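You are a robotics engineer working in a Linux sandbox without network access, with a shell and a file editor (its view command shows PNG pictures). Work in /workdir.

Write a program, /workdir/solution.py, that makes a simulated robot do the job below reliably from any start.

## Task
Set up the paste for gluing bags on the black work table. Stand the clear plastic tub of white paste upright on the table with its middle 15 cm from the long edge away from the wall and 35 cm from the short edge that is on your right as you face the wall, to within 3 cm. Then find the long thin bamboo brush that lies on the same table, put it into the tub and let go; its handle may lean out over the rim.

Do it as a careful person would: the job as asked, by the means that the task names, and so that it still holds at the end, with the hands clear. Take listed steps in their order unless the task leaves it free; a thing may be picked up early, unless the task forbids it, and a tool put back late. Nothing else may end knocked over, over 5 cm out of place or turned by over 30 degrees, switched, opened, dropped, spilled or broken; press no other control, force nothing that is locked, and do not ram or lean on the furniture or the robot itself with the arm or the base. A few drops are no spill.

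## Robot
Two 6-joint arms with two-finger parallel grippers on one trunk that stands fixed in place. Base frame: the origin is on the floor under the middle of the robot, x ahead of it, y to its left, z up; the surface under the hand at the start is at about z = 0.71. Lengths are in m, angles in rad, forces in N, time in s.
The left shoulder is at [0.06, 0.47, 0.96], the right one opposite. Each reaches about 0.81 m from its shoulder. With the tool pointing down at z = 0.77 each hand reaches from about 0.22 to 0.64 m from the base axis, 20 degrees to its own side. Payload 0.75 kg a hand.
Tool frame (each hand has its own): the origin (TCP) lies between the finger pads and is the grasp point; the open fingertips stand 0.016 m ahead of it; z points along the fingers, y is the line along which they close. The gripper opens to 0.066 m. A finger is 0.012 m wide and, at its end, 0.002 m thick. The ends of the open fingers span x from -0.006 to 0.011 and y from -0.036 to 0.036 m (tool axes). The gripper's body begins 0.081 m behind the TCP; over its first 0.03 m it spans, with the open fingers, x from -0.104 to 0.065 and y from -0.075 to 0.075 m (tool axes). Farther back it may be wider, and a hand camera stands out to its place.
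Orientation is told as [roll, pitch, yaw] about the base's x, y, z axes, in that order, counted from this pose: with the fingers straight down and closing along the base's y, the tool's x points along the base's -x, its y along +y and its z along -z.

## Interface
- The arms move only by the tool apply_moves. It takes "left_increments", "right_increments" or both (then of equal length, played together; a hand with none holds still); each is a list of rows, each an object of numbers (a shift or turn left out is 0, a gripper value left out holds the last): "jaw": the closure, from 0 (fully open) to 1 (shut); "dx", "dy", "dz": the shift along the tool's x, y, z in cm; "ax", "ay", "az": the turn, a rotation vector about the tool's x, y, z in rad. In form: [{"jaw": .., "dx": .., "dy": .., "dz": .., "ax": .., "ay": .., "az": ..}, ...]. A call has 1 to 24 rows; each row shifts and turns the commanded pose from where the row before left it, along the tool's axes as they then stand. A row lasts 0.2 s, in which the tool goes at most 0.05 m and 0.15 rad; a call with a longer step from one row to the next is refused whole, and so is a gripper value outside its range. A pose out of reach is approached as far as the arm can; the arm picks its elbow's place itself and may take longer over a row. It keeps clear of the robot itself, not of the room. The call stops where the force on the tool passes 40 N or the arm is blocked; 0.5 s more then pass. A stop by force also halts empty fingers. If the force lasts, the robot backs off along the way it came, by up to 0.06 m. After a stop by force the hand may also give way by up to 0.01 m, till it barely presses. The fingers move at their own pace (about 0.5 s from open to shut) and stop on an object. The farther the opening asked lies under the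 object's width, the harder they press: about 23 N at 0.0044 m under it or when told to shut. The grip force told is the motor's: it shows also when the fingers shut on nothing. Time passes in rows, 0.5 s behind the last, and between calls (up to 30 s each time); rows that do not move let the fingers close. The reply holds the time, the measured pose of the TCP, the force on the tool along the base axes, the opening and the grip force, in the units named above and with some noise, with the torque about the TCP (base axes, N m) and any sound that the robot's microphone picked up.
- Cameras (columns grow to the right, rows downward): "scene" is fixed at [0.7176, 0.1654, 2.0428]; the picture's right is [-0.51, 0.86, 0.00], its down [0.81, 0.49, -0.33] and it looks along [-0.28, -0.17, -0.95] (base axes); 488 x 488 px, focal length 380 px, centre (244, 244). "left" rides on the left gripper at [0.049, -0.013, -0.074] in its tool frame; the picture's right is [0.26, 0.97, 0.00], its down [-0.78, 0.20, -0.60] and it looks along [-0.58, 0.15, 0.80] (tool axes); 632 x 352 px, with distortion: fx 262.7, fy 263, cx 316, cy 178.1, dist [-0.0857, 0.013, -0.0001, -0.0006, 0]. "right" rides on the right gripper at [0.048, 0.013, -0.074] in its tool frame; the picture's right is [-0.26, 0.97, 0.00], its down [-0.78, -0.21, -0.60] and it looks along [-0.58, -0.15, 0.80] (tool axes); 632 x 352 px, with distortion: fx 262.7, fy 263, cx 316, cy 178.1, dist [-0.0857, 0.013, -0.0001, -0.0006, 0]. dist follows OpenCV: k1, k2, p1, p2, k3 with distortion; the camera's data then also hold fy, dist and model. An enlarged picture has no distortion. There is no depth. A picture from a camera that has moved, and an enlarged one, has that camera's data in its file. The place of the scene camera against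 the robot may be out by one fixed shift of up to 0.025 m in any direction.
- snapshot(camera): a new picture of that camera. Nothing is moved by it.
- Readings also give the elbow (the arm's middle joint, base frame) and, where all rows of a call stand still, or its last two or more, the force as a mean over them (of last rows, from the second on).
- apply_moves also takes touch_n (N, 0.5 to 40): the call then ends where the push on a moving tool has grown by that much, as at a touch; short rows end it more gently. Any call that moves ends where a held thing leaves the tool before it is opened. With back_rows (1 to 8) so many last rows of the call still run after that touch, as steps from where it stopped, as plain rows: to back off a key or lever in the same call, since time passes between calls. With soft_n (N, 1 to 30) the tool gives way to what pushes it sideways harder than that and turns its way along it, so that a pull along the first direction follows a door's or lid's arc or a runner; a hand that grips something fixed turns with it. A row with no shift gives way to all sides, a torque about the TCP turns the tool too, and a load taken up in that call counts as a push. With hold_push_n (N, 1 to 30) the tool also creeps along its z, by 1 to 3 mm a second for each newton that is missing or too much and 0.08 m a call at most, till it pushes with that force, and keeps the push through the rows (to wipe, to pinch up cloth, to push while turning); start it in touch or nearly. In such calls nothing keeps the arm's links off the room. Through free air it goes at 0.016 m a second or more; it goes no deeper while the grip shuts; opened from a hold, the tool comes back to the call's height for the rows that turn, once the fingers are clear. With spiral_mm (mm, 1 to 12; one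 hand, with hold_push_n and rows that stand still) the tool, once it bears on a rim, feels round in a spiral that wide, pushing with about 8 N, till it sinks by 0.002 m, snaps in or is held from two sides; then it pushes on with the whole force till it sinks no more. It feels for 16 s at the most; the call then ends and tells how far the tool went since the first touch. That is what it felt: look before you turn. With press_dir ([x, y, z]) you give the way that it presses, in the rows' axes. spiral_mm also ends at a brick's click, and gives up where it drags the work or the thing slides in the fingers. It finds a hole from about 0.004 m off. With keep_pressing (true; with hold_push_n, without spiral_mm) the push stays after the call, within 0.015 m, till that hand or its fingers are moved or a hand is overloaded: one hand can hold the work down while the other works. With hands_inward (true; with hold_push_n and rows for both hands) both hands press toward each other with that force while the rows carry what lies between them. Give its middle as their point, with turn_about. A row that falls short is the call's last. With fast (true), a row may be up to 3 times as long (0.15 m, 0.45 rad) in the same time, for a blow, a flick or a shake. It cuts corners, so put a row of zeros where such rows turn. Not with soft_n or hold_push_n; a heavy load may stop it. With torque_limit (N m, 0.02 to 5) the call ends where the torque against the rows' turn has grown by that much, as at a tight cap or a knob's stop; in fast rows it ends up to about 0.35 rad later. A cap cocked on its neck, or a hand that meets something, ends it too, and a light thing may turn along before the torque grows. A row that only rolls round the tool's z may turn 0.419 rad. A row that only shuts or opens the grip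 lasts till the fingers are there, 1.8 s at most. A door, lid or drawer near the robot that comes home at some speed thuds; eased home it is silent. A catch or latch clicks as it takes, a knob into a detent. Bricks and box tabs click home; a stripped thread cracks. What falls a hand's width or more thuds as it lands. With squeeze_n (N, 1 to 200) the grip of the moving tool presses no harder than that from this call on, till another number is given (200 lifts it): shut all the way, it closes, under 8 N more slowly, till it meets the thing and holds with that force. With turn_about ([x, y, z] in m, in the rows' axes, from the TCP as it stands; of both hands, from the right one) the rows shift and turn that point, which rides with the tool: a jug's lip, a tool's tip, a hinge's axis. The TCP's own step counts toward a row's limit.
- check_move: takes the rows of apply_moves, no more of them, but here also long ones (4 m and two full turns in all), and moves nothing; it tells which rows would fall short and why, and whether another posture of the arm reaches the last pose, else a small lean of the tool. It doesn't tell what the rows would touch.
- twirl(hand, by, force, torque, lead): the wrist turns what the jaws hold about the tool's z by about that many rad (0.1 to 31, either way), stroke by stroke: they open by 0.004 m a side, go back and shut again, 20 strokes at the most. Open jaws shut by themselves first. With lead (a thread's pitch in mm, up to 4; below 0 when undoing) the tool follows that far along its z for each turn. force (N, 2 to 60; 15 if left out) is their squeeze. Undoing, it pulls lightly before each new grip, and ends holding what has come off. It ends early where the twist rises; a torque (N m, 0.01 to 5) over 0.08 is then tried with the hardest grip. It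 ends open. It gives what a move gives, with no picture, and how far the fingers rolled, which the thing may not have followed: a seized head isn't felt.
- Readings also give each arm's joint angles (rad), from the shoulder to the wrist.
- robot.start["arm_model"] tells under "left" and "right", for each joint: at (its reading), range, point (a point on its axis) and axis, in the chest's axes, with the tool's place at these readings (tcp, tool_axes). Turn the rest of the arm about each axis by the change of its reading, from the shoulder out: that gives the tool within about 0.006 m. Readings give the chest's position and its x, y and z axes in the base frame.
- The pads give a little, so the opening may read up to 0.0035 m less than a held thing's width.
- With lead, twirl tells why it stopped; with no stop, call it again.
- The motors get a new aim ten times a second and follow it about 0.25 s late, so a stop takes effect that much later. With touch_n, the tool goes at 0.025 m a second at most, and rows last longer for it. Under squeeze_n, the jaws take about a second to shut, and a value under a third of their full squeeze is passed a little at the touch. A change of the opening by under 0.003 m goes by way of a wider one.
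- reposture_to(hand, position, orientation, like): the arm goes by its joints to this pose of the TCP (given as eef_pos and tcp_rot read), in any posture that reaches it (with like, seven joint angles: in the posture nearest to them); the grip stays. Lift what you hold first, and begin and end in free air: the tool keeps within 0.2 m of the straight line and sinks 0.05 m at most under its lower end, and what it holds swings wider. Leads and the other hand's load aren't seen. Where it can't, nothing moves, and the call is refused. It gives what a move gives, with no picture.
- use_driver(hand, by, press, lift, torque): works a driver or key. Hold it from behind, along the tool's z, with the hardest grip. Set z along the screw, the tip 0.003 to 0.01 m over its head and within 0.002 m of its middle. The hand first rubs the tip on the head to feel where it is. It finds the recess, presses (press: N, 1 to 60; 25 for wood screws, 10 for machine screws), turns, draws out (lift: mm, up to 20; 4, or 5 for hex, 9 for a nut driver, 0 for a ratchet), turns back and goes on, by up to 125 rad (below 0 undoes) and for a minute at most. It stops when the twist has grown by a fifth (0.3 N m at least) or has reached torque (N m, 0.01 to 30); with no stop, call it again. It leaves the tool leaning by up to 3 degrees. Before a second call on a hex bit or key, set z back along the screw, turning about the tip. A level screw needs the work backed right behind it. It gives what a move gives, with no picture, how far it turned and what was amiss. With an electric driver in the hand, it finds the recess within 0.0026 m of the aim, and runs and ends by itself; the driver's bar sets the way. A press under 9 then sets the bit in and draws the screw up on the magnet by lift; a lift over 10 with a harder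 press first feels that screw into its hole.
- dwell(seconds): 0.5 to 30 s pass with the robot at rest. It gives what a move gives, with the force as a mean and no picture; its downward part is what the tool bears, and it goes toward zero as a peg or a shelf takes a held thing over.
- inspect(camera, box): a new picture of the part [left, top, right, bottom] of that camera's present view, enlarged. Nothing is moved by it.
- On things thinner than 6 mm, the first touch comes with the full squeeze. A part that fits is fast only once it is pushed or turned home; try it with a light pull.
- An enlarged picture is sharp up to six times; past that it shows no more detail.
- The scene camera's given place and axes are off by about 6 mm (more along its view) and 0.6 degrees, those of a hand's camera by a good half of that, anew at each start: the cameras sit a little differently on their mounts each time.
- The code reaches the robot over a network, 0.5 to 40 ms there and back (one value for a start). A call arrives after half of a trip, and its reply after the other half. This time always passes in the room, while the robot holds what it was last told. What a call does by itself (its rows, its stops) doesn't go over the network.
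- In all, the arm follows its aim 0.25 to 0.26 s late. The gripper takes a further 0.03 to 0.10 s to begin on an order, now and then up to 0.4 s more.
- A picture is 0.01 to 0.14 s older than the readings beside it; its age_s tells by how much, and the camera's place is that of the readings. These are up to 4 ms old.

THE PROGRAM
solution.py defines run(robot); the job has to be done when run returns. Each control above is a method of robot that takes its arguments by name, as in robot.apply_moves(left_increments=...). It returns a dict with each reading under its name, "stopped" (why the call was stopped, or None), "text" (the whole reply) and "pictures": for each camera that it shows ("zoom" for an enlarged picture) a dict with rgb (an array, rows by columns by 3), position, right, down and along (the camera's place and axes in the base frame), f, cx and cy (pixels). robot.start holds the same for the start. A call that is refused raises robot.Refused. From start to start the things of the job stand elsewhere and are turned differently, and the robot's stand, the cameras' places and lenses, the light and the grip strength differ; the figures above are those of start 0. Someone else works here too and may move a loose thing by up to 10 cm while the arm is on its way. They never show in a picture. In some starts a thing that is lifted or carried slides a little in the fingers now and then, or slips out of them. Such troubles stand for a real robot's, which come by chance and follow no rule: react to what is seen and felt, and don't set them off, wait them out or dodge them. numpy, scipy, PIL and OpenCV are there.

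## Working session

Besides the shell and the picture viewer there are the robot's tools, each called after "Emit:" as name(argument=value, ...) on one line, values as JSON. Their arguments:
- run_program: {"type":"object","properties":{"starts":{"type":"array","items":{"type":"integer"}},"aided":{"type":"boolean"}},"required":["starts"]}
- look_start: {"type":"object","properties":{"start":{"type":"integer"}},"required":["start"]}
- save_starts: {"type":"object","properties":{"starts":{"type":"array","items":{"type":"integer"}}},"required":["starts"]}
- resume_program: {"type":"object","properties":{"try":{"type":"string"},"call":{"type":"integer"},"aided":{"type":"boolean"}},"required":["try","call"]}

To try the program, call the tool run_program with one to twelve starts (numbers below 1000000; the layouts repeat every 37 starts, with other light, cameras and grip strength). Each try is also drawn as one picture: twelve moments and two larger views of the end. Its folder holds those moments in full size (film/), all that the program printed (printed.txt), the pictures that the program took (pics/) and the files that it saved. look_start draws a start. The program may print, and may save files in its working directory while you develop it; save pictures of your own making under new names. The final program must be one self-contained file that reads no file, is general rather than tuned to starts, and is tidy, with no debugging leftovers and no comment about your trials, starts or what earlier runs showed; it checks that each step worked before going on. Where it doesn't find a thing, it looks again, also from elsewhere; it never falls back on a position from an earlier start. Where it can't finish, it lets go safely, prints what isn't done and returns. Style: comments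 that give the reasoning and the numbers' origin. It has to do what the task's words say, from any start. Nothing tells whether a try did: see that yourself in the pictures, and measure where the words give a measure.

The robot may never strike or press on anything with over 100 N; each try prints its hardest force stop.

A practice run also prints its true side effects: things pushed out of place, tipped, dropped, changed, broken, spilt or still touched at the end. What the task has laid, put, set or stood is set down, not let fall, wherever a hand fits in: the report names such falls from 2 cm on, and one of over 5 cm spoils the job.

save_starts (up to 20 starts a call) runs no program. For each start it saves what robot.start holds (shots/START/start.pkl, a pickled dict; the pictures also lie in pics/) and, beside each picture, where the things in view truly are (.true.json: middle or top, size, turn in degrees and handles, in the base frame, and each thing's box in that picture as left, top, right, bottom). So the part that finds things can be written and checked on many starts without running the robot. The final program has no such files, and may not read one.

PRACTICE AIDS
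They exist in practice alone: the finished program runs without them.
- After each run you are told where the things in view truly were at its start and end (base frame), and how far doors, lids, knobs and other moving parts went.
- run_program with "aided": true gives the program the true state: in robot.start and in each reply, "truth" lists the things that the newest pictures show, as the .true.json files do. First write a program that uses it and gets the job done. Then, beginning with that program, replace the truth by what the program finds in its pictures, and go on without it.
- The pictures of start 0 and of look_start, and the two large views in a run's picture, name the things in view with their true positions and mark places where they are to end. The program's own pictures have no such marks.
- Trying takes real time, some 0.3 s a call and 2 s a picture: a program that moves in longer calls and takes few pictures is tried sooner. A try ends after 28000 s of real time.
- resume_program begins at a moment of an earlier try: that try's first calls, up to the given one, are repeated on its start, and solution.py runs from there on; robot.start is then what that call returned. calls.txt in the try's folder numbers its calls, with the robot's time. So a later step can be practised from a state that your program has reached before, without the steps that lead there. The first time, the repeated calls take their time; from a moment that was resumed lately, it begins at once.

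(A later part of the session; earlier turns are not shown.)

Emit:
run_program(starts=[0,1,2,3,4,5,6,7,8,9,10,12], aided=true)

```text
start 0: the program ran to its end; ended at 70 s after 60 calls; force stops 0; side effects: none; picture: runs/008_start0/film.png
truly, at the start (base frame, m): clear paste tub middle [0.402, 0.165, 0.745], turned -90.0 degrees; black work table top [0.61, 0.1, 0.71], turned -90.0 degrees; bamboo paste brush middle [0.472, -0.434, 0.715], turned -145.0 degrees; unfinished paper bag middle [0.598, -0.035, 0.712], its own corners [[0.594, -0.1, 0.716], [0.602, -0.1, 0.716], [0.703, 0.1, 0.711], [0.493, 0.1, 0.711]], 85% lying open
truly, at the end (base frame, m): clear paste tub middle [0.386, -0.152, 0.745], turned -92.0 degrees; black work table top [0.61, 0.1, 0.71], turned -90.0 degrees; bamboo paste brush middle [0.385, -0.102, 0.766], turned -95.0 degrees
#0 start | T [0.402, 0.165, 0.745] y-90 t0 z0.71 | B [0.472, -0.434, 0.715] y-145 t0 z0.709
Done: the tub stands 5 mm from its place, with the brush in it.

start 1: the program ran to its end; ended at 136 s after 118 calls; force stops 0; side effects: none; picture: runs/008_start1/film.png
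truly, at the start (base frame, m): clear paste tub middle [0.457, 0.073, 0.745], turned -90.0 degrees; black work table top [0.66, 0.2, 0.71], turned -90.0 degrees; bamboo paste brush middle [0.431, -0.185, 0.715], turned -5.0 degrees
truly, at the end (base frame, m): clear paste tub middle [0.439, -0.052, 0.745], turned -92.0 degrees; black work table top [0.66, 0.2, 0.71], turned -90.0 degrees; bamboo paste brush middle [0.431, -0.185, 0.715], turned -5.0 degrees
#0 start | T [0.457, 0.073, 0.745] y-90 t0 z0.71 | B [0.431, -0.185, 0.715] y-5 t0 z0.709
Looking again: a thing isn't where the scene camera showed it.
Looking again: a thing isn't where the scene camera showed it.
Looking again: a thing isn't where the scene camera showed it.
Looking again: a thing isn't where the scene camera showed it.
Not done: the brush isn't laid in the tub.

start 2: the program ran to its end; ended at 70 s after 60 calls; force stops 0; side effects: none; picture: runs/008_start2/film.png
truly, at the start (base frame, m): clear paste tub middle [0.364, 0.035, 0.745], turned -90.0 degrees; black work table top [0.61, 0.15, 0.71], turned -90.0 degrees; bamboo paste brush middle [0.456, -0.3, 0.715], turned -172.0 degrees; unfinished paper bag middle [0.598, 0.015, 0.712], its own corners [[0.594, -0.05, 0.716], [0.602, -0.05, 0.716], [0.703, 0.15, 0.711], [0.493, 0.15, 0.711]], 85% lying open; yellow card former middle [0.598, 0.142, 0.711], turned 0.0 degrees
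truly, at the end (base frame, m): clear paste tub middle [0.396, -0.11, 0.745], turned -92.0 degrees; black work table top [0.61, 0.15, 0.71], turned -90.0 degrees; bamboo paste brush middle [0.399, -0.061, 0.766], turned -91.0 degrees
#0 start | T [0.364, 0.035, 0.745] y-90 t0 z0.71 | B [0.456, -0.3, 0.715] y-172 t0 z0.709
Done: the tub stands 10 mm from its place, with the brush in it.

start 3: the program ran to its end; ended at 215 s after 173 calls; force stops 0; side effects: none; picture: runs/008_start3/film.png
truly, at the start (base frame, m): clear paste tub middle [0.327, 0.095, 0.745], turned -90.0 degrees; black work table top [0.61, 0.15, 0.71], turned -90.0 degrees; bamboo paste brush middle [0.556, -0.231, 0.715], turned 111.0 degrees; yellow card former middle [0.598, 0.142, 0.711], turned 0.0 degrees; unfinished paper bag middle [0.598, 0.015, 0.712], its own corners [[0.594, -0.05, 0.716], [0.602, -0.05, 0.716], [0.703, 0.15, 0.711], [0.493, 0.15, 0.711]], 85% lying open
truly, at the end (base frame, m): clear paste tub middle [0.389, -0.098, 0.745], turned -90.0 degrees; black work table top [0.61, 0.15, 0.71], turned -90.0 degrees; bamboo paste brush middle [0.41, -0.356, 0.715], turned 0.0 degrees
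#0 start | T [0.327, 0.095, 0.745] y-90 t0 z0.71 | B [0.556, -0.231, 0.715] y111 t0 z0.709
Looking again: the tub isn't where it was.
Looking again: the tub isn't where it was.
Looking again: the brush isn't where it was.
Looking again: the tub isn't where it was.
Looking again: the tub isn't where it was.
Looking again: the tub isn't where it was.
Not done: the brush isn't laid in the tub.

start 4: the program ran to its end; ended at 73 s after 61 calls; force stops 0; side effects: none; picture: runs/008_start4/film.png
truly, at the start (base frame, m): clear paste tub middle [0.352, 0.271, 0.745], turned -90.0 degrees; black work table top [0.61, 0.15, 0.71], turned -90.0 degrees; bamboo paste brush middle [0.49, -0.359, 0.715], turned -77.0 degrees; yellow card former middle [0.598, 0.142, 0.711], turned 0.0 degrees; unfinished paper bag middle [0.598, 0.015, 0.712], its own corners [[0.594, -0.05, 0.716], [0.602, -0.05, 0.716], [0.703, 0.15, 0.711], [0.493, 0.15, 0.711]], 85% lying open
truly, at the end (base frame, m): clear paste tub middle [0.39, -0.103, 0.745], turned -91.0 degrees; black work table top [0.61, 0.15, 0.71], turned -90.0 degrees; bamboo paste brush middle [0.388, -0.053, 0.766], turned -89.0 degrees
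#0 start | T [0.352, 0.271, 0.745] y-90 t0 z0.71 | B [0.49, -0.359, 0.715] y-77 t0 z0.709
Done: the tub stands 3 mm from its place, with the brush in it.

start 5: the program ran to its end; ended at 215 s after 175 calls; force stops 0; side effects: none; picture: runs/008_start5/film.png
truly, at the start (base frame, m): clear paste tub middle [0.357, 0.107, 0.745], turned -90.0 degrees; black work table top [0.61, 0.2, 0.71], turned -90.0 degrees; bamboo paste brush middle [0.482, -0.285, 0.715], turned 25.0 degrees; unfinished paper bag middle [0.598, 0.065, 0.712], its own corners [[0.594, 0.0, 0.716], [0.602, 0.0, 0.716], [0.703, 0.2, 0.711], [0.493, 0.2, 0.711]], 85% lying open; yellow card former middle [0.598, 0.192, 0.711], turned 0.0 degrees
truly, at the end (base frame, m): clear paste tub middle [0.392, -0.051, 0.745], turned -91.0 degrees; black work table top [0.61, 0.2, 0.71], turned -90.0 degrees; bamboo paste brush middle [0.411, -0.317, 0.715], turned 2.0 degrees
#0 start | T [0.357, 0.107, 0.745] y-90 t0 z0.71 | B [0.482, -0.285, 0.715] y25 t0 z0.709
Looking again: the tub isn't where it was.
Looking again: the tub isn't where it was.
Looking again: the tub isn't where it was.
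Looking again: the tub isn't where it was.
Looking again: the tub isn't where it was.
Looking again: the tub isn't where it was.
Not done: the brush isn't laid in the tub.

start 6: the program ran to its end; ended at 107 s after 86 calls; force stops 0; side effects: none; picture: runs/008_start6/film.png
truly, at the start (base frame, m): clear paste tub middle [0.338, 0.23, 0.745], turned -90.0 degrees; black work table top [0.609, 0.15, 0.71], turned -90.0 degrees; bamboo paste brush middle [0.564, -0.216, 0.715], turned 109.0 degrees; yellow card former middle [0.598, 0.143, 0.711], turned 0.0 degrees; unfinished paper bag middle [0.598, 0.015, 0.712], its own corners [[0.594, -0.05, 0.716], [0.602, -0.05, 0.716], [0.703, 0.15, 0.711], [0.493, 0.15, 0.711]], 85% lying open
truly, at the end (base frame, m): clear paste tub middle [0.392, -0.094, 0.745], turned -92.0 degrees; black work table top [0.609, 0.15, 0.71], turned -90.0 degrees; bamboo paste brush middle [0.396, -0.044, 0.766], turned -92.0 degrees
#0 start | T [0.338, 0.23, 0.745] y-90 t0 z0.71 | B [0.564, -0.216, 0.715] y109 t0 z0.709
Looking again: the tub isn't where it was.
Done: the tub stands 1 mm from its place, with the brush in it.

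start 7: the program ran to its end; ended at 74 s after 63 calls; force stops 0; side effects: none; picture: runs/008_start7/film.png
truly, at the start (base frame, m): clear paste tub middle [0.406, 0.128, 0.745], turned -90.0 degrees; black work table top [0.609, 0.1, 0.71], turned -90.0 degrees; bamboo paste brush middle [0.479, -0.396, 0.715], turned 105.0 degrees; yellow card former middle [0.598, 0.093, 0.711], turned 0.0 degrees; unfinished paper bag middle [0.598, -0.035, 0.712], its own corners [[0.594, -0.1, 0.716], [0.602, -0.1, 0.716], [0.703, 0.1, 0.711], [0.493, 0.1, 0.711]], 85% lying open
truly, at the end (base frame, m): clear paste tub middle [0.391, -0.156, 0.745], turned -93.0 degrees; black work table top [0.609, 0.1, 0.71], turned -90.0 degrees; bamboo paste brush middle [0.395, -0.106, 0.766], turned -92.0 degrees
#0 start | T [0.406, 0.128, 0.745] y-90 t0 z0.71 | B [0.479, -0.396, 0.715] y105 t0 z0.709
Done: the tub stands 6 mm from its place, with the brush in it.

start 8: the program ran to its end; ended at 118 s after 101 calls; force stops 0; side effects: none; picture: runs/008_start8/film.png
truly, at the start (base frame, m): clear paste tub middle [0.318, 0.103, 0.745], turned -90.0 degrees; black work table top [0.61, 0.15, 0.71], turned -90.0 degrees; bamboo paste brush middle [0.425, -0.262, 0.715], turned 174.0 degrees; unfinished paper bag middle [0.598, 0.015, 0.712], its own corners [[0.594, -0.05, 0.716], [0.602, -0.05, 0.716], [0.703, 0.15, 0.711], [0.493, 0.15, 0.711]], 85% lying open; yellow card former middle [0.598, 0.142, 0.711], turned 0.0 degrees
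truly, at the end (base frame, m): clear paste tub middle [0.392, -0.103, 0.745], turned -90.0 degrees; black work table top [0.61, 0.15, 0.71], turned -90.0 degrees; bamboo paste brush middle [0.387, -0.053, 0.766], turned -89.0 degrees
#0 start | T [0.318, 0.103, 0.745] y-90 t0 z0.71 | B [0.425, -0.262, 0.715] y174 t0 z0.709
Looking again: the brush isn't where it was.
Looking again: the tub isn't where it was.
Done: the tub stands 5 mm from its place, with the brush in it.

start 9: the program ran to its end; ended at 69 s after 59 calls; force stops 0; side effects: none; picture: runs/008_start9/film.png
truly, at the start (base frame, m): clear paste tub middle [0.401, 0.092, 0.745], turned -90.0 degrees; black work table top [0.66, 0.1, 0.71], turned -90.0 degrees; bamboo paste brush middle [0.518, -0.3, 0.715], turned -171.0 degrees; yellow card former middle [0.648, 0.092, 0.711], turned 0.0 degrees; unfinished paper bag middle [0.648, -0.035, 0.712], its own corners [[0.644, -0.1, 0.716], [0.652, -0.1, 0.716], [0.753, 0.1, 0.711], [0.543, 0.1, 0.711]], 85% lying open
truly, at the end (base frame, m): clear paste tub middle [0.447, -0.153, 0.745], turned -91.0 degrees; black work table top [0.66, 0.1, 0.71], turned -90.0 degrees; bamboo paste brush middle [0.448, -0.103, 0.766], turned -92.0 degrees
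#0 start | T [0.401, 0.092, 0.745] y-90 t0 z0.71 | B [0.518, -0.3, 0.715] y-171 t0 z0.709
Done: the tub stands 7 mm from its place, with the brush in it.

start 10: the program ran to its end; ended at 93 s after 157 calls; force stops 0; side effects: none; picture: runs/008_start10/film.png
truly, at the start (base frame, m): clear paste tub middle [0.583, 0.2, 0.745], turned -135.0 degrees; black work table top [0.749, -0.042, 0.71], turned -135.0 degrees; bamboo paste brush middle [0.311, -0.195, 0.715], turned 134.0 degrees
truly, at the end (base frame, m): clear paste tub middle [0.427, -0.068, 0.745], turned -135.0 degrees; black work table top [0.749, -0.042, 0.71], turned -135.0 degrees; bamboo paste brush middle [0.245, -0.271, 0.715], turned -47.0 degrees
#0 start | T [0.583, 0.2, 0.745] y-135 t0 z0.71 | B [0.311, -0.195, 0.715] y134 t0 z0.709
Looking again: the tub isn't where it was.
Looking again: the tub isn't where it was.
Looking again: no hand can reach the brush.
Looking again: no hand can reach the brush.
Looking again: no hand can reach the brush.
Looking again: no hand can reach the brush.
Not done: the brush isn't laid in the tub.

start 12: the program ran to its end; ended at 69 s after 59 calls; force stops 0; side effects: none; picture: runs/008_start12/film.png
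truly, at the start (base frame, m): clear paste tub middle [0.351, 0.116, 0.745], turned -90.0 degrees; black work table top [0.61, 0.15, 0.71], turned -90.0 degrees; bamboo paste brush middle [0.504, -0.307, 0.715], turned -179.0 degrees
truly, at the end (base frame, m): clear paste tub middle [0.393, -0.101, 0.745], turned -91.0 degrees; black work table top [0.61, 0.15, 0.71], turned -90.0 degrees; bamboo paste brush middle [0.393, -0.051, 0.766], turned -90.0 degrees
#0 start | T [0.351, 0.116, 0.745] y-90 t0 z0.71 | B [0.504, -0.307, 0.715] y-179 t0 z0.709
Done: the tub stands 4 mm from its place, with the brush in it.
```

```bash
cd /workdir && ls && ls runs | tail -20 && cat src/60_job.py
```

```text
dev
pics
runs
shots
solution.py
src
start0
004_start0
005_start0
005_start2
006_start0
007_start0
007_start1
007_start11
007_start2
008_start0
008_start1
008_start10
008_start12
008_start2
008_start3
008_start4
008_start5
008_start6
008_start7
008_start8
008_start9


# --------------------------------------------------------------------------
# The job
# --------------------------------------------------------------------------

ROUNDS = 12                     # the job takes three if nothing goes amiss
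TUB_WALL = (0.001, 0.012)       # what the opening reads with a wall between the pads; empty it reads 0
HANDLE = (0.005, 0.016)         # ... and with the handle


class Job:
    def __init__(self, robot):
        self.robot = robot
        readings = dict(robot.start)
        self.arms = [Arm(robot, side, readings) for side in ("left", "right")]
        self.table = None
        self.camera_shift = np.zeros(3)     # what the scene camera's given place is known to be out by
        self.agreement = 0.06               # how far a hand may see a thing from where that camera does
        self.paper = None
        self.tub_moves = 0
        self.brush_laid = False
        self.missing = "nothing is done"

    @property
    def goal(self):
        middle = self.table.point(TABLE_HALF[0] - GOAL_FROM_RIGHT, GOAL_FROM_FRONT - TABLE_HALF[1])
        return Frame(middle, self.table.along)

    # ---- Looking over the table ----

    def scene(self):
        return View(self.robot.snapshot(camera="scene")["pictures"]["scene"]).moved(self.camera_shift)

    def close_up(self, view, point, radius):
        """An enlarged picture of the scene camera's view round a point."""
        half = min(radius * view.f[0] / np.linalg.norm(point - view.position), view.size.min() / 2)
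        corner = np.clip(view.project(point) - half, 0, view.size - 2 * half)
        box = [int(v) for v in np.r_[corner, corner + 2 * half]]
        return View(self.robot.inspect(camera="scene", box=box)["pictures"]["zoom"]).moved(self.camera_shift)

    def search_by_hand(self, locate):
        """Tries `locate(view, tcp)` on pictures that the hands take from high over the table's front."""
        for arm in self.arms:
            found = None
            for swing in (-0.7, 0.0, 0.7):
                outward = swing - 0.5 * np.sign(arm.shoulder[1])
                arm.move(Pose.facing(arm.shoulder + 0.33 * heading(outward) + 0.05 * UP, outward))
                found = locate(arm.look(), arm.pose.point)
                if found:
                    break
            arm.park()
            if found:
                return found
        return None

    def locate_table(self):
        view = self.scene()
        found = find_table(view)
        if found is None:
            # The parked arms may hide an edge from this camera: look again with them drawn aside.
            for arm in self.arms:
                arm.move(arm.home.shifted((0.0, 1.6 * arm.home.point[1], 0.0)).shifted((0.1, 0, 0)))
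            found = find_table(self.scene())
        if found is None:
            raise Trouble("the table's front and right edges can't be seen")
        self.table, self.camera_shift[2] = found

    def locate_tub(self, view, tcp=None):
        for rough in search_paste(view, self.table, TABLE_HALF, np.radians(np.arange(0, 180, 10))):
            picture = self.close_up(view, rough.point(0, 0, RIM_HEIGHT / 2), 0.17) if tcp is None else view
            sighting = sight_tub(picture, around(rough, 0.01), tcp)
            if sighting:
                return sighting.tub
        return None

    def locate_brush(self, tub, view, tcp=None):
        plane = self.table.shifted(BRUSH_RADIUS * UP)
        line = search_wood(view, plane, TABLE_HALF + 0.02, np.radians(np.arange(0, 180, 4)), 0.004)
        if line is None:
            return None
        if tcp is None:
            view = self.close_up(view, line.middle, 0.2)
        traced = trace_wood(view, line)
        return traced and rest_of_brush(view, traced[0], tub)

    def survey(self):
        """The frames of the tub and the brush, by the scene camera or else by the hands' cameras."""
        for arm in self.arms:
            arm.park()
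        if self.table is None:
            self.locate_table()
        view = self.scene()
        self.paper = view, whiteness(view, self.table, TABLE_HALF)
        tub = self.locate_tub(view) or self.search_by_hand(self.locate_tub)
        if tub is None:
            raise Trouble("the tub can't be found standing on the table")
        return tub, self.locate_brush(tub, view) or self.search_by_hand(partial(self.locate_brush, tub))

    def paper_under(self, points):
        """Whether the last survey showed something white on the table under each of these points."""
        view, white = self.paper
        ground = np.c_[points[:, :2], np.full(len(points), TABLE_Z)]
        on_table = (np.abs(self.table.local(ground)[:, :2]) < TABLE_HALF).all(1)
        return on_table & (view.sample(white, ground[None])[0][0] > 0.8)

    def align_camera(self, surveyed, seen):
        """Takes a hand's first sight of a thing as the measure of the scene camera's error.

        Gives that shift. If it is more than the cameras explain, the thing was moved meanwhile.
        """
        shift = (seen.middle - surveyed.middle) * (1, 1, 0)
        self.camera_shift += shift
        self.table = self.table.shifted(shift)
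        agreement, self.agreement = self.agreement, 0.03
        if np.linalg.norm(shift) > agreement:
            raise Trouble("a thing isn't where the scene camera showed it")
        return shift

    # ---- Looking from a hand ----

    def see_tub(self, arm, guess, window, tilt):
        """The tub within `window` of a guess, and the hand's error of tilt, from the last one known."""
        view = arm.look().moved(rotvec=tilt, about=arm.pose.point)
        rough = search_paste(view, guess, (window, window), np.radians(np.arange(-15, 16, 7.5)))
        sighting = sight_tub(view, rough + around(guess, 0.02), arm.pose.point)
        if sighting is None or np.linalg.norm((sighting.tub.middle - guess.middle)[:2]) > window:
            raise Trouble("the tub isn't where it was")
        return sighting.tub, tilt + sighting.tilt

    def see_brush(self, arm, guess, window, tilt):
        tcp = arm.pose.point
        sighting = sight_brush(arm.look().moved(rotvec=tilt, about=tcp), guess, window, tcp)
        # Seen at a slant, its ends tell its place along itself less well than it shows across.
        if sighting is None or (np.abs(guess.local(sighting[0].middle)[:2]) > (window + 0.012, window)).any():
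            raise Trouble("the brush isn't where it was")
        return sighting[0], tilt + sighting[1]

    # ---- The tub ----

    def move_tub(self, tub, brush, goal):
        for arm, grip in tub_plans(self.arms, tub, brush, goal):
            look = arm.drawn_in(tub_look(grip.on(tub), tub))
            if arm.can_follow(look, grip.on(tub), grip.on(farthest_leg(arm, grip, tub, goal))):
                break
        else:
            raise Trouble("no hand can reach the tub")
        arm.move(look, opening=FULL_OPENING)
        seen, tilt = self.see_tub(arm, tub, 0.08, np.zeros(3))
        goal = goal.shifted(self.align_camera(tub, seen))
        # Someone may move the tub at any time, so the way down is made in stages with a look at each.
        arm.move(grip.on(seen).tilted(-tilt).backed(0.055), step=0.025)
        near, tilt = self.see_tub(arm, seen, 0.025, tilt)
        end = farthest_leg(arm, grip, near, goal.shifted(near.middle - seen.middle))
        if end is None:
            raise Trouble(f"the {arm.side} hand can't bring the tub any nearer")
        arm.settle(grip.on(near).tilted(-tilt))
        self.see_tub(arm, near, 0.02, tilt)
        self.tub_moves += 1
        self.carry_tub(arm, end.middle - near.middle)

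    def carry_tub(self, arm, way):
        start = arm.pose
        try:
            arm.grip(0)
            self.check_hold(arm, TUB_WALL, "tub")
            # Low, so that a slip does no harm; 25 mm keeps a sagging far end off the table.
            lifted = start.shifted(0.025 * UP)
            arm.settle(lifted, tolerance=0.008)
            self.check_hold(arm, TUB_WALL, "tub")
            arm.move(arm.aim.shifted(way), step=0.02)
            arm.settle(lifted.shifted(way), tolerance=0.005)
            self.check_hold(arm, TUB_WALL, "tub")
        finally:
            # Wherever the carry ended, the tub is set down there before the fingers open.
            if arm.opening > TUB_WALL[0]:
                arm.settle(arm.pose.shifted((start.point[2] - arm.pose.point[2]) * UP))
            arm.grip(0.05)

    # ---- The brush ----

    def places_aside(self):
        """Places for the brush near the table's front, too far from the goal for the tub to come there."""
        return [Frame(self.goal.point(side * 0.26, 0.02, BRUSH_RADIUS), way * self.table.across)
                for side in (1, -1) for way in (1, -1)]

    def plans(self, brush, tub, ends=None):
        ends = ends or [brush_in_tub(tub), brush_in_tub(tub.turned(np.pi))]
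        return brush_plans(self.arms, brush, tub, ends, self.paper_under)

    def take_brush(self, brush, plans):
        """Picks the brush up by the first plan that the robot can follow. Gives its arm, grip and end."""
        for arm, taking, laying, end in plans[:20]:
            look = arm.drawn_in(brush_look(taking.on(brush), brush))
            if arm.can_follow(look, taking.on(brush), laying.on(end)):
                break
        else:
            raise Trouble("no hand can reach the brush")
        arm.move(look, opening=FULL_OPENING)
        seen, tilt = self.see_brush(arm, brush, 0.07, np.zeros(3))
        shift = self.align_camera(brush, seen)
        arm.move(arm.drawn_in(taking.on(seen).tilted(-tilt).backed(0.10)), taking.on(seen).tilted(-tilt).backed(0.045),
                 step=0.025, opening=BRUSH_OPENING)
        near, _ = self.see_brush(arm, seen, 0.02, tilt)
        near = near.shifted(-seen.local(near.middle)[0] * near.along)    # the first sight of its ends is the better
        grasp = taking.on(near).tilted(-tilt)
        flat = brush.middle[2] < TABLE_Z + 3 * BRUSH_RADIUS
        arm.settle(grasp.backed(0.012 if flat else -0.006))
        self.see_brush(arm, near, 0.012, tilt)
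        self.brush_laid = False
        try:
            if flat:
                # The handle is only 11 mm high: feel for the table, and again with the fingers nearly shut.
                arm.touch_down(10)
                arm.grip(0.02)
                arm.touch_down(4)
            arm.grip(0)
            self.check_hold(arm, HANDLE, "brush")
        except Trouble:
            arm.grip(BRUSH_OPENING)
            raise
        return arm, laying, end.shifted(shift), shift

    def carry_brush(self, arm, pose):
        """Rises straight till even a sloping brush's tip clears the rim, and goes over to a pose."""
        rise = min(0.13, TABLE_Z + 0.21 - arm.pose.point[2])
        arm.move(arm.drawn_in(arm.aim.shifted(rise * UP)), step=0.02)
        self.check_hold(arm, HANDLE, "brush")
        arm.move(pose, step=0.03)
        self.check_hold(arm, HANDLE, "brush")

    def set_down_brush(self, arm, pose):
        """Lowers the brush the last bit in a loose grip, and lets go.

        The hand's slope is only known to some degrees. Held with 3 N, the brush turns between the
        pads till it bears at both ends; held fast, its handle would tip the light tub.
        """
        arm.grip(0, squeeze=3)
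        arm.settle(pose)
        self.check_hold(arm, HANDLE, "brush")
        arm.grip(0.03)

    def lay_aside(self, arm, grip, tub):
        ends = [grip.on(end) for end in self.places_aside() if arm.reaches(grip.on(end))]
        if not ends:
            raise Trouble("there's no place in reach to lay the brush")
        end = max(ends, key=lambda e: min(gap_to_tub(e.place(HAND_AT_BRUSH), tub), 0.1) - 0.01 * strain(arm, e))
        self.carry_brush(arm, end.shifted((ABOVE_ALL - end.point[2]) * UP))
        arm.move(end.shifted(0.025 * UP), step=0.02)
        self.set_down_brush(arm, end.shifted(0.003 * UP))

    def lay_in_tub(self, arm, grip, tub):
        def pose(tub, tilt, height):
            # 5 degrees steeper than it will rest, so that the tip and not the handle touches first.
            return grip.on(brush_in_tub(tub)).tilted(np.radians(5) * tub.across - tilt).shifted(height * UP)

        # The first look is from 7 cm farther back, where the fingers hide little of the tub.
        over = pose(tub, 0, 0.115)
        self.carry_brush(arm, arm.drawn_in(over.shifted(0.07 * over.axes[:, 0] * (1, 1, 0))))
        seen, tilt = self.see_tub(arm, tub, 0.03, np.zeros(3))
        for height in (0.095, 0.035):
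            arm.settle(pose(seen, tilt, height), tolerance=0.006)
            self.check_hold(arm, HANDLE, "brush")
            seen, tilt = self.see_tub(arm, seen, 0.02, tilt)
        self.set_down_brush(arm, pose(seen, tilt, 0.002))
        self.brush_laid = True

    def move_brush(self, brush, tub, plans, into_tub):
        arm, grip, end, shift = self.take_brush(brush, plans)
        tub = tub.shifted(shift).towards(end.along)
        try:
            if into_tub:
                self.lay_in_tub(arm, grip, tub)
        finally:
            if HANDLE[0] < arm.opening < HANDLE[1]:
                self.lay_aside(arm, grip, tub)

    @staticmethod
    def check_hold(arm, openings, name):
        if not openings[0] < arm.opening < openings[1]:
            raise Trouble(f"the {name} isn't in the {arm.side} hand")

    # ---- The rounds ----

    def round(self):
        """Looks, and does the step that is due. True if the look shows the job done."""
        tub, brush = self.survey()
        placed = tub.shifted((self.goal.middle - tub.middle) * (1, 1, 0))
        miss = np.linalg.norm(placed.middle - tub.middle)
        inside = brush is not None and lies_in(brush, tub)
        # Aim for half the tolerance; but a tub within it by more than the 5 mm of measuring is left
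        # alone once the brush is in, or if three moves have come no nearer.
        if miss > (GOAL_TOLERANCE - 0.006 if inside or self.tub_moves >= 3 else GOAL_TOLERANCE / 2):
            self.missing = "the tub isn't at its place" + ("" if inside else ", and the brush isn't in it")
            in_the_way = brush and not inside and (
                min(gap_to_tub(brush_points(brush), t) for t in (tub, placed)) < 2 * MARGIN
                or not self.plans(brush, placed))
            plans = in_the_way and self.plans(brush, tub, self.places_aside())
            if plans:
                self.move_brush(brush, tub, plans, into_tub=False)
            else:
                self.move_tub(tub, brush, self.goal)
            return False
        if inside and self.brush_laid:
            print(f"Done: the tub stands {1000 * miss:.0f} mm from its place, with the brush in it.")
            return True
        self.missing = "the brush isn't laid in the tub"
        if brush is None:
            raise Trouble("the brush can't be found")
        plans = self.plans(brush, tub)
        away = tub.shifted(0.1 * np.sign((tub.middle - brush.middle) @ self.table.along) * self.table.along)
        if not plans and not inside and self.plans(brush, away, self.places_aside()):
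            self.move_tub(tub, brush, away)     # the brush is too near to it for the hand
        else:
            self.move_brush(brush, tub, plans, into_tub=True)
        return False


def around(frame, step):
    """The frame and eight more round it."""
    return [frame.shifted((x, y, 0)) for x in (0, -step, step) for y in (0, -step, step)]


def run(robot):
    job = Job(robot)
    for _ in range(ROUNDS):
        try:
            if job.round():
                return
        except (Trouble, robot.Refused) as trouble:
            print(f"Looking again: {trouble}.")
    for arm in job.arms:
        try:
            arm.park()
        except Trouble as trouble:
            print(f"Not parked: {trouble}.")
    print(f"Not done: {job.missing}.")
```

```bash
cd /workdir && cat src/05_doc.py src/10_head.py src/30_tub.py
```

```text
"""Stands the tub of paste at its place on the work table and lays the brush in it.

The job runs in rounds. Each round looks at the table with both hands out of the way, picks the
one step that is still missing, and does it. The next round's look is the check of that step,
and it is also the answer to any trouble: a thing that was moved, missed or lost on the way.

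The scene camera measures the things against the table's edges. It is centimetres out against
the arms, so a hand's own camera guides each grasp and the brush's way into the tub.
Lengths are in metres, angles in radians, and places in the robot's base frame.
"""
from functools import partial
from itertools import product

import cv2
import numpy as np
from scipy.optimize import least_squares
from scipy.spatial.distance import cdist
from scipy.spatial.transform import Rotation

# ---- The job (from the task's words), in metres ----
GOAL_FROM_FRONT = 0.15      # the tub's middle from the long edge away from the wall
GOAL_FROM_RIGHT = 0.35      # ... and from the short edge on the right
GOAL_TOLERANCE = 0.03

# ---- The things, measured in enlarged pictures, in metres ----
TABLE_Z = 0.71
TABLE_HALF = np.array([0.60, 0.37])
RIM_HALF = np.array([0.106, 0.0735])     # the bright bead round the tub's top
RIM_HEIGHT = 0.070
PASTE_HALF = np.array([0.073, 0.049])    # the paste covers the tub's floor
PASTE_HEIGHT = 0.007
WOOD_LENGTH = 0.220                      # the bamboo part of the brush
HEAD_LENGTH = 0.040                      # ferrule and bristles
BRUSH_RADIUS = 0.0057
BRUSH_HALF = (WOOD_LENGTH + HEAD_LENGTH) / 2
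NECK = BRUSH_HALF - HEAD_LENGTH          # from the brush's middle to where the bamboo ends

UP = np.array([0.0, 0.0, 1.0])


# --------------------------------------------------------------------------
# Geometry
# --------------------------------------------------------------------------

def unit(v):
    return np.asarray(v, float) / np.linalg.norm(v)


def heading(yaw):
    """The level unit vector at this yaw."""
    return np.array([np.cos(yaw), np.sin(yaw), 0.0])


def turn(rotvec):
    return Rotation.from_rotvec(rotvec).as_matrix()


def wrap(angle, period=2 * np.pi):
    return (angle + period / 2) % period - period / 2


def outline(half, count):
    """Evenly spaced points and outward normals of a box with rounded corners.

    A superellipse of exponent 6.5 matches both the tub's rim and its floor.
    """
    t = np.linspace(0, 2 * np.pi, 2001)
    ray = np.c_[np.cos(t), np.sin(t)]
    dense = ray * half / (np.abs(ray) ** 6.5).sum(1, keepdims=True) ** (1 / 6.5)
    arc = np.r_[0, np.cumsum(np.linalg.norm(np.diff(dense, axis=0), axis=1))]
    at = np.linspace(0, arc[-1], count, endpoint=False)
    points = np.c_[np.interp(at, arc, dense[:, 0]), np.interp(at, arc, dense[:, 1])]
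    normals = np.sign(points) * np.abs(points / half) ** 5.5 / half
    return points, normals / np.linalg.norm(normals, axis=1, keepdims=True)


class Frame:
    """A thing's middle and axes: along its length, across it (level, unless given) and the normal."""

    def __init__(self, middle, along, across=None):
        self.middle = np.array(middle, float)
        self.along = unit(along)
        self.across = unit(np.cross(UP, along) if across is None else across)
        self.normal = np.cross(self.along, self.across)
        self.axes = np.c_[self.along, self.across, self.normal]
        self.yaw = np.arctan2(self.along[1], self.along[0])
        self.slope = np.arcsin(self.along[2])

    @staticmethod
    def level(x, y, yaw, z=TABLE_Z):
        return Frame((x, y, z), heading(yaw))

    def point(self, along, across=0.0, height=0.0):
        along, across, height = (np.asarray(v, float)[..., None] for v in (along, across, height))
        return self.middle + along * self.along + across * self.across + height * self.normal

    def local(self, points):
        return (np.asarray(points) - self.middle) @ self.axes

    def shifted(self, by):
        return Frame(self.middle + by, self.along, self.across)

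    def turned(self, angle):
        rotation = turn(angle * self.normal)
        return Frame(self.middle, rotation @ self.along, rotation @ self.across)

    def towards(self, direction):
        """This frame or its half turn, whichever points more that way."""
        return self if self.along @ direction >= 0 else self.turned(np.pi)

    def carried(self, source, target):
        """The frame that lies to `target` as this one does to `source`."""
        rotation = target.axes @ source.axes.T
        return Frame(target.point(*source.local(self.middle)), rotation @ self.along, rotation @ self.across)


class View:
    """One picture with its camera: projects base-frame points and samples the picture there."""

    def __init__(self, picture):
        self.rgb = np.asarray(picture["rgb"], np.float32)
        self.position = np.array(picture["position"], float)
        # The given axes are rounded; make them exactly square to each other.
        self.axes = Rotation.from_matrix([picture["right"], picture["down"], picture["along"]]).as_matrix()
        self.f = np.array([picture["f"], picture.get("fy", picture["f"])], float)
        self.centre = np.array([picture["cx"], picture["cy"]], float)
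        self.radial = np.array(picture.get("dist", (0.0, 0.0))[:2], float)
        self.size = np.array(self.rgb.shape[1::-1])
        self.free = np.ones(self.rgb.shape[:2], np.float32)     # 0 where a finger is in the way
        # Logarithms make contrasts independent of the light; the offset tames the grain in black.
        self.light = np.log(self.rgb.mean(2) + 10)
        self.warmth = np.log(self.rgb[..., 0] + 20) - np.log(self.rgb[..., 2] + 20)

    def moved(self, shift=(0, 0, 0), rotvec=(0, 0, 0), about=(0, 0, 0)):
        """The same picture with its camera's pose corrected."""
        other = object.__new__(View)
        other.__dict__.update(self.__dict__)
        rotation = turn(rotvec)
        other.position = about + rotation @ (self.position - about) + shift
        other.axes = self.axes @ rotation.T
        return other

    def project(self, points):
        local = (np.asarray(points) - self.position) @ self.axes.T
        # Points behind or far beside the camera land outside the picture, not on a folded lens model.
        flat = np.clip(local[..., :2] / np.maximum(local[..., 2:], 1e-3), -3, 3)
        r2 = (flat ** 2).sum(-1, keepdims=True)
        return self.centre + self.f * flat * (1 + self.radial[0] * r2 + self.radial[1] * r2 ** 2)

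    def ray(self, pixels):
        seen = (np.asarray(pixels, float) - self.centre) / self.f
        flat = seen
        for _ in range(12):
            r2 = (flat ** 2).sum(-1, keepdims=True)
            flat = seen / (1 + self.radial[0] * r2 + self.radial[1] * r2 ** 2)
        return flat @ self.axes[:2] + self.axes[2]

    def meet(self, pixels, plane):
        """Where these pixels' rays meet the plane of a frame."""
        ray = self.ray(pixels)
        return self.position + ray * ((plane.middle - self.position) @ plane.normal / (ray @ plane.normal))[..., None]

    def sample(self, layer, points):
        """A layer's values at a 2-D array of points, and where they are really seen."""
        pixels = (self.project(points) - 0.5).astype(np.float32)
        values = cv2.remap(layer, pixels, None, cv2.INTER_LINEAR, borderMode=cv2.BORDER_REPLICATE)
        return values, cv2.remap(self.free, pixels, None, cv2.INTER_LINEAR) > 0.99

    def hide(self, corners):
        """Marks what a convex body covers as not free."""
        cv2.fillConvexPoly(self.free, cv2.convexHull(self.project(corners).astype(np.int32)), 0)

    def flatten(self, layer, frame, half, cell):
        """A layer as it lies in a frame's plane (rows along, columns across), with `seen` and the points."""
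        along, across = (cell * np.arange(-round(h / cell), round(h / cell) + 1) for h in half)
        points = frame.point(along[:, None], across[None, :])
        return (*self.sample(layer, points), points)


def slid(image, rows, columns):
    """image[r + rows, c + columns] at [r, c], with zeros from outside."""
    return cv2.warpAffine(image, np.float32([[1, 0, -columns], [0, 1, -rows]]), image.shape[::-1])


def peak_offset(profile, index):
    """The sub-sample place of each row's peak, by a parabola through three samples."""
    rows = np.arange(len(profile))
    index = np.clip(index, 1, profile.shape[1] - 2)
    before, at, after = (profile[rows, index + k] for k in (-1, 0, 1))
    return index + np.clip(0.5 * (before - after) / np.minimum(before - 2 * at + after, -1e-6), -1, 1)


# --------------------------------------------------------------------------
# Finding the tub
# --------------------------------------------------------------------------

def whiteness(view, area, half):
    """The picture scaled from 0 (the bare table) to 1 (paste and paper), as found within an area."""
    light, seen, _ = view.flatten(view.light, area, half, 0.004)
    black, white = np.percentile(light[seen], (20, 95)) if seen.any() else (0.0, 1.0)
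    return np.clip((view.light - black) / max(white - black, 0.5), 0, 1).astype(np.float32)


def search_paste(view, area, half, turns):
    """Rough frames of paste-sized white patches with dark round them, best first.

    Their middles lie within `half` of the area's, and their yaw is its yaw plus one of `turns`.
    """
    cell = 0.004
    layer = whiteness(view, area, np.add(half, 0.05)) - 0.5
    size = np.hypot(*half) + PASTE_HALF[0] + 0.02
    cells = PASTE_HALF / cell
    rows, columns = (int(1.8 * c) | 1 for c in cells)
    found = []
    for angle in turns:
        frame = area.turned(angle)
        white, seen, points = view.flatten(layer, frame.shifted(PASTE_HEIGHT * UP), (size, size), cell)
        white *= seen       # what is hidden speaks neither for nor against
        sides = []
        for sign in (-1, 1):        # strips 14 mm outside the patch: past the smears, inside the rim
            sides.append(slid(cv2.blur(white, (columns, 3)), sign * (cells[0] + 3.5), 0))
            sides.append(slid(cv2.blur(white, (3, rows)), 0, sign * (cells[1] + 3.5)))
        score = cv2.blur(white, (columns, rows)) - 0.7 * np.mean(sides, 0) - 0.3 * np.max(sides, 0)
        score[(np.abs(area.local(points)[..., :2]) > half).any(-1)] = 0
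        for _ in range(2):
            index = np.unravel_index(np.argmax(score), score.shape)
            found.append((score[index], frame.shifted(points[index] - frame.middle - PASTE_HEIGHT * UP)))
            score[np.linalg.norm(points - points[index], axis=-1) < 0.08] = 0
    distinct = []
    for score, frame in sorted(found, key=lambda f: -f[0]):
        if score > 0.25 and all(np.linalg.norm(frame.middle - d.middle) > 0.05 for d in distinct):
            distinct.append(frame)
    return distinct[:3]


class TubSighting:
    """The tub's frame as fitted to a picture by the bead of its rim and the edge of its paste.

    With `tcp`, the picture is a hand camera's, which truly is tilted by some degrees and some
    millimetres higher or lower than read. That is solved for too: `tilt` is the hand's error,
    `view` the corrected camera, and `tub` lies to the read TCP as it does to the true one.
    """

    RIM, RIM_NORMALS = outline(RIM_HALF, 120)
    EDGE, EDGE_NORMALS = outline(PASTE_HALF + 0.002, 60)       # smears widen the paste by 2 mm
    IS_RIM = np.arange(180) < 120
    SPOTS = np.c_[np.r_[RIM, EDGE], np.where(IS_RIM, RIM_HEIGHT, PASTE_HEIGHT)]
    NORMALS = np.r_[RIM_NORMALS, EDGE_NORMALS]
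    STEP = 0.0005
    REACH = 0.03

    def __init__(self, view, rough, tcp=None):
        self.given, self.pivot = view, np.zeros(3) if tcp is None else tcp
        # How far x, y, yaw, height and the two tilts may be from the rough frame (one sigma).
        self.spread = np.r_[0.02, 0.02, 0.15, (1e-5,) * 3 if tcp is None else (0.007, 0.06, 0.06)]
        self.first = np.r_[rough.middle[:2], rough.yaw, TABLE_Z, 0.0, 0.0]
        state = self.first
        for blurs in ((0.004, 0.003, 0.002), (0.002, 0.0015, 0.001), (0.001, 0.0005)):
            state = self.improve(state, blurs)
        self.view, self.tub = self.unpack(state)
        self.tilt = np.r_[state[4:], 0.0]
        response, visible, ground, _, _ = self.probe(state)
        middle = response.shape[1] // 2
        fits = response[:, middle - 3:middle + 4].max(1) > 0.4
        self.score = fits.sum()
        # The bead only shows where the dark table is behind it, not paper or paste.
        testable = visible & self.IS_RIM
        testable &= ground < np.min(ground[testable], initial=np.inf) + 0.7
        rim, edge = (fits[part].sum() / max(part.sum(), 10) for part in (testable, visible & ~self.IS_RIM))
        self.agrees = rim > 0.5 and edge > 0.3      # smears hide up to half of the paste's edge

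    def unpack(self, state):
        return self.given.moved(rotvec=(state[4], state[5], 0), about=self.pivot), Frame.level(*state[:4])

    def probe(self, state):
        """Looks sideways from each outline point: how much each spot there is like bead or edge (0 to 1)."""
        view, tub = self.unpack(state)
        points = tub.point(*self.SPOTS.T)
        outward = self.NORMALS @ np.array([tub.along, tub.across])
        tangent = np.cross(UP, outward)
        sideways = np.cross(tangent, points - view.position)
        sideways *= np.sign((sideways * outward).sum(1, keepdims=True))
        sideways /= np.linalg.norm(sideways, axis=1, keepdims=True)
        flank = 7       # the bead is 2 mm thick: 3.5 mm to its side is background
        count = int(self.REACH / self.STEP) + flank
        probes = points[:, None] + sideways[:, None] * self.STEP * np.arange(-count, count + 1)[:, None]
        # Averaging 2 mm along the outline lowers the grain and blurs what only crosses it.
        samples = [view.sample(view.light, probes + d * tangent[:, None]) for d in (-0.002, 0, 0.002)]
        light, seen = cv2.GaussianBlur(np.mean([s[0] for s in samples], 0), (5, 1), 1.0), samples[1][1]
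        inner, centre, outer = light[:, :-2 * flank], light[:, flank:-flank], light[:, 2 * flank:]
        # The bead is about a third brighter than the table, the paste three times as bright.
        response = np.where(self.IS_RIM[:, None], (centre - np.maximum(inner, outer)) / 0.12, (inner - outer) / 0.7)
        clear = seen[:, :-2 * flank] & seen[:, flank:-flank] & seen[:, 2 * flank:]
        middle = clear.shape[1] // 2
        return np.clip(response, 0, 1) * clear, clear[:, middle], np.maximum(inner, outer)[:, middle], points, sideways

    def improve(self, state, blurs):
        """A random search, ever narrower, for the state that lays most outline points on their like.

        Smears and glints are stronger than the bead, so the best spot of each probe can't be trusted.
        """
        response, visible, _, points, sideways = self.probe(state)
        view = self.unpack(state)[0]
        slopes = []
        for k in range(6):
            camera, tub = self.unpack(state + 0.01 * self.spread * np.eye(6)[k])
            # The moved outline as the unmoved camera would have to see it.
            seen = (tub.point(*self.SPOTS.T) - camera.position) @ camera.axes.T @ view.axes + view.position
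            slopes.append(((seen - points) * sideways).sum(1) / 0.01)
        slopes = np.array(slopes)[:, visible] / self.STEP
        response = response[visible]
        if len(response) < 12:
            return state
        weights = np.where(self.IS_RIM, 1.0, 0.7)[visible]
        random = np.random.default_rng(0)
        prior = (self.first - state) / self.spread
        # Start from states that keep the outline within about twice the first blur.
        stiffness = slopes @ slopes.T / len(response) / (2 * blurs[0] / self.STEP) ** 2
        mean, covariance = np.zeros(6), np.linalg.inv(np.eye(6) + 2 * stiffness)
        for blur in np.repeat(blurs, 3):
            width = int(2 * blur / self.STEP) | 1
            soft = cv2.blur(cv2.dilate(response.astype(np.float32), np.ones((1, width // 2 | 1))), (width, 1))
            soft[:, [0, -1]] = 0
            trials = random.multivariate_normal(mean, covariance, 1500)
            index = np.clip(np.rint(trials @ slopes).astype(int) + soft.shape[1] // 2, 0, soft.shape[1] - 1)
            score = soft[np.arange(len(soft)), index] @ weights - 0.8 * ((trials - prior) ** 2).sum(1)
            best = trials[np.argsort(score)[-60:]]
            mean, covariance = best.mean(0), 0.8 * np.cov(best.T) + 0.3 * covariance
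        return state + mean * self.spread


def sight_tub(view, rough_frames, tcp=None):
    """The best of the fits from these rough frames, or None if none agrees with the picture."""
    sightings = [TubSighting(view, rough, tcp) for rough in rough_frames]
    return max((s for s in sightings if s.agrees), key=lambda s: s.score, default=None)


def in_paste(points, tub):
    """Whether points lie over the tub's floor; the margin takes in its sloping walls' foot."""
    return (np.abs(tub.local(points)[..., :2]) < PASTE_HALF + 0.015).all(-1)


def gap_to_tub(points, tub):
    """The least distance of these points from the tub's walls, inside or outside."""
    local = tub.local(points)
    share = np.clip(local[:, 2:] / RIM_HEIGHT, 0, 1)
    beyond = np.abs(local[:, :2]) - (PASTE_HALF + share * (RIM_HALF - PASTE_HALF))
    sideways = np.where((beyond > 0).all(1), np.hypot(*beyond.T), beyond.max(1))
    return np.hypot(sideways, np.maximum(local[:, 2] - RIM_HEIGHT, 0)).min()
```

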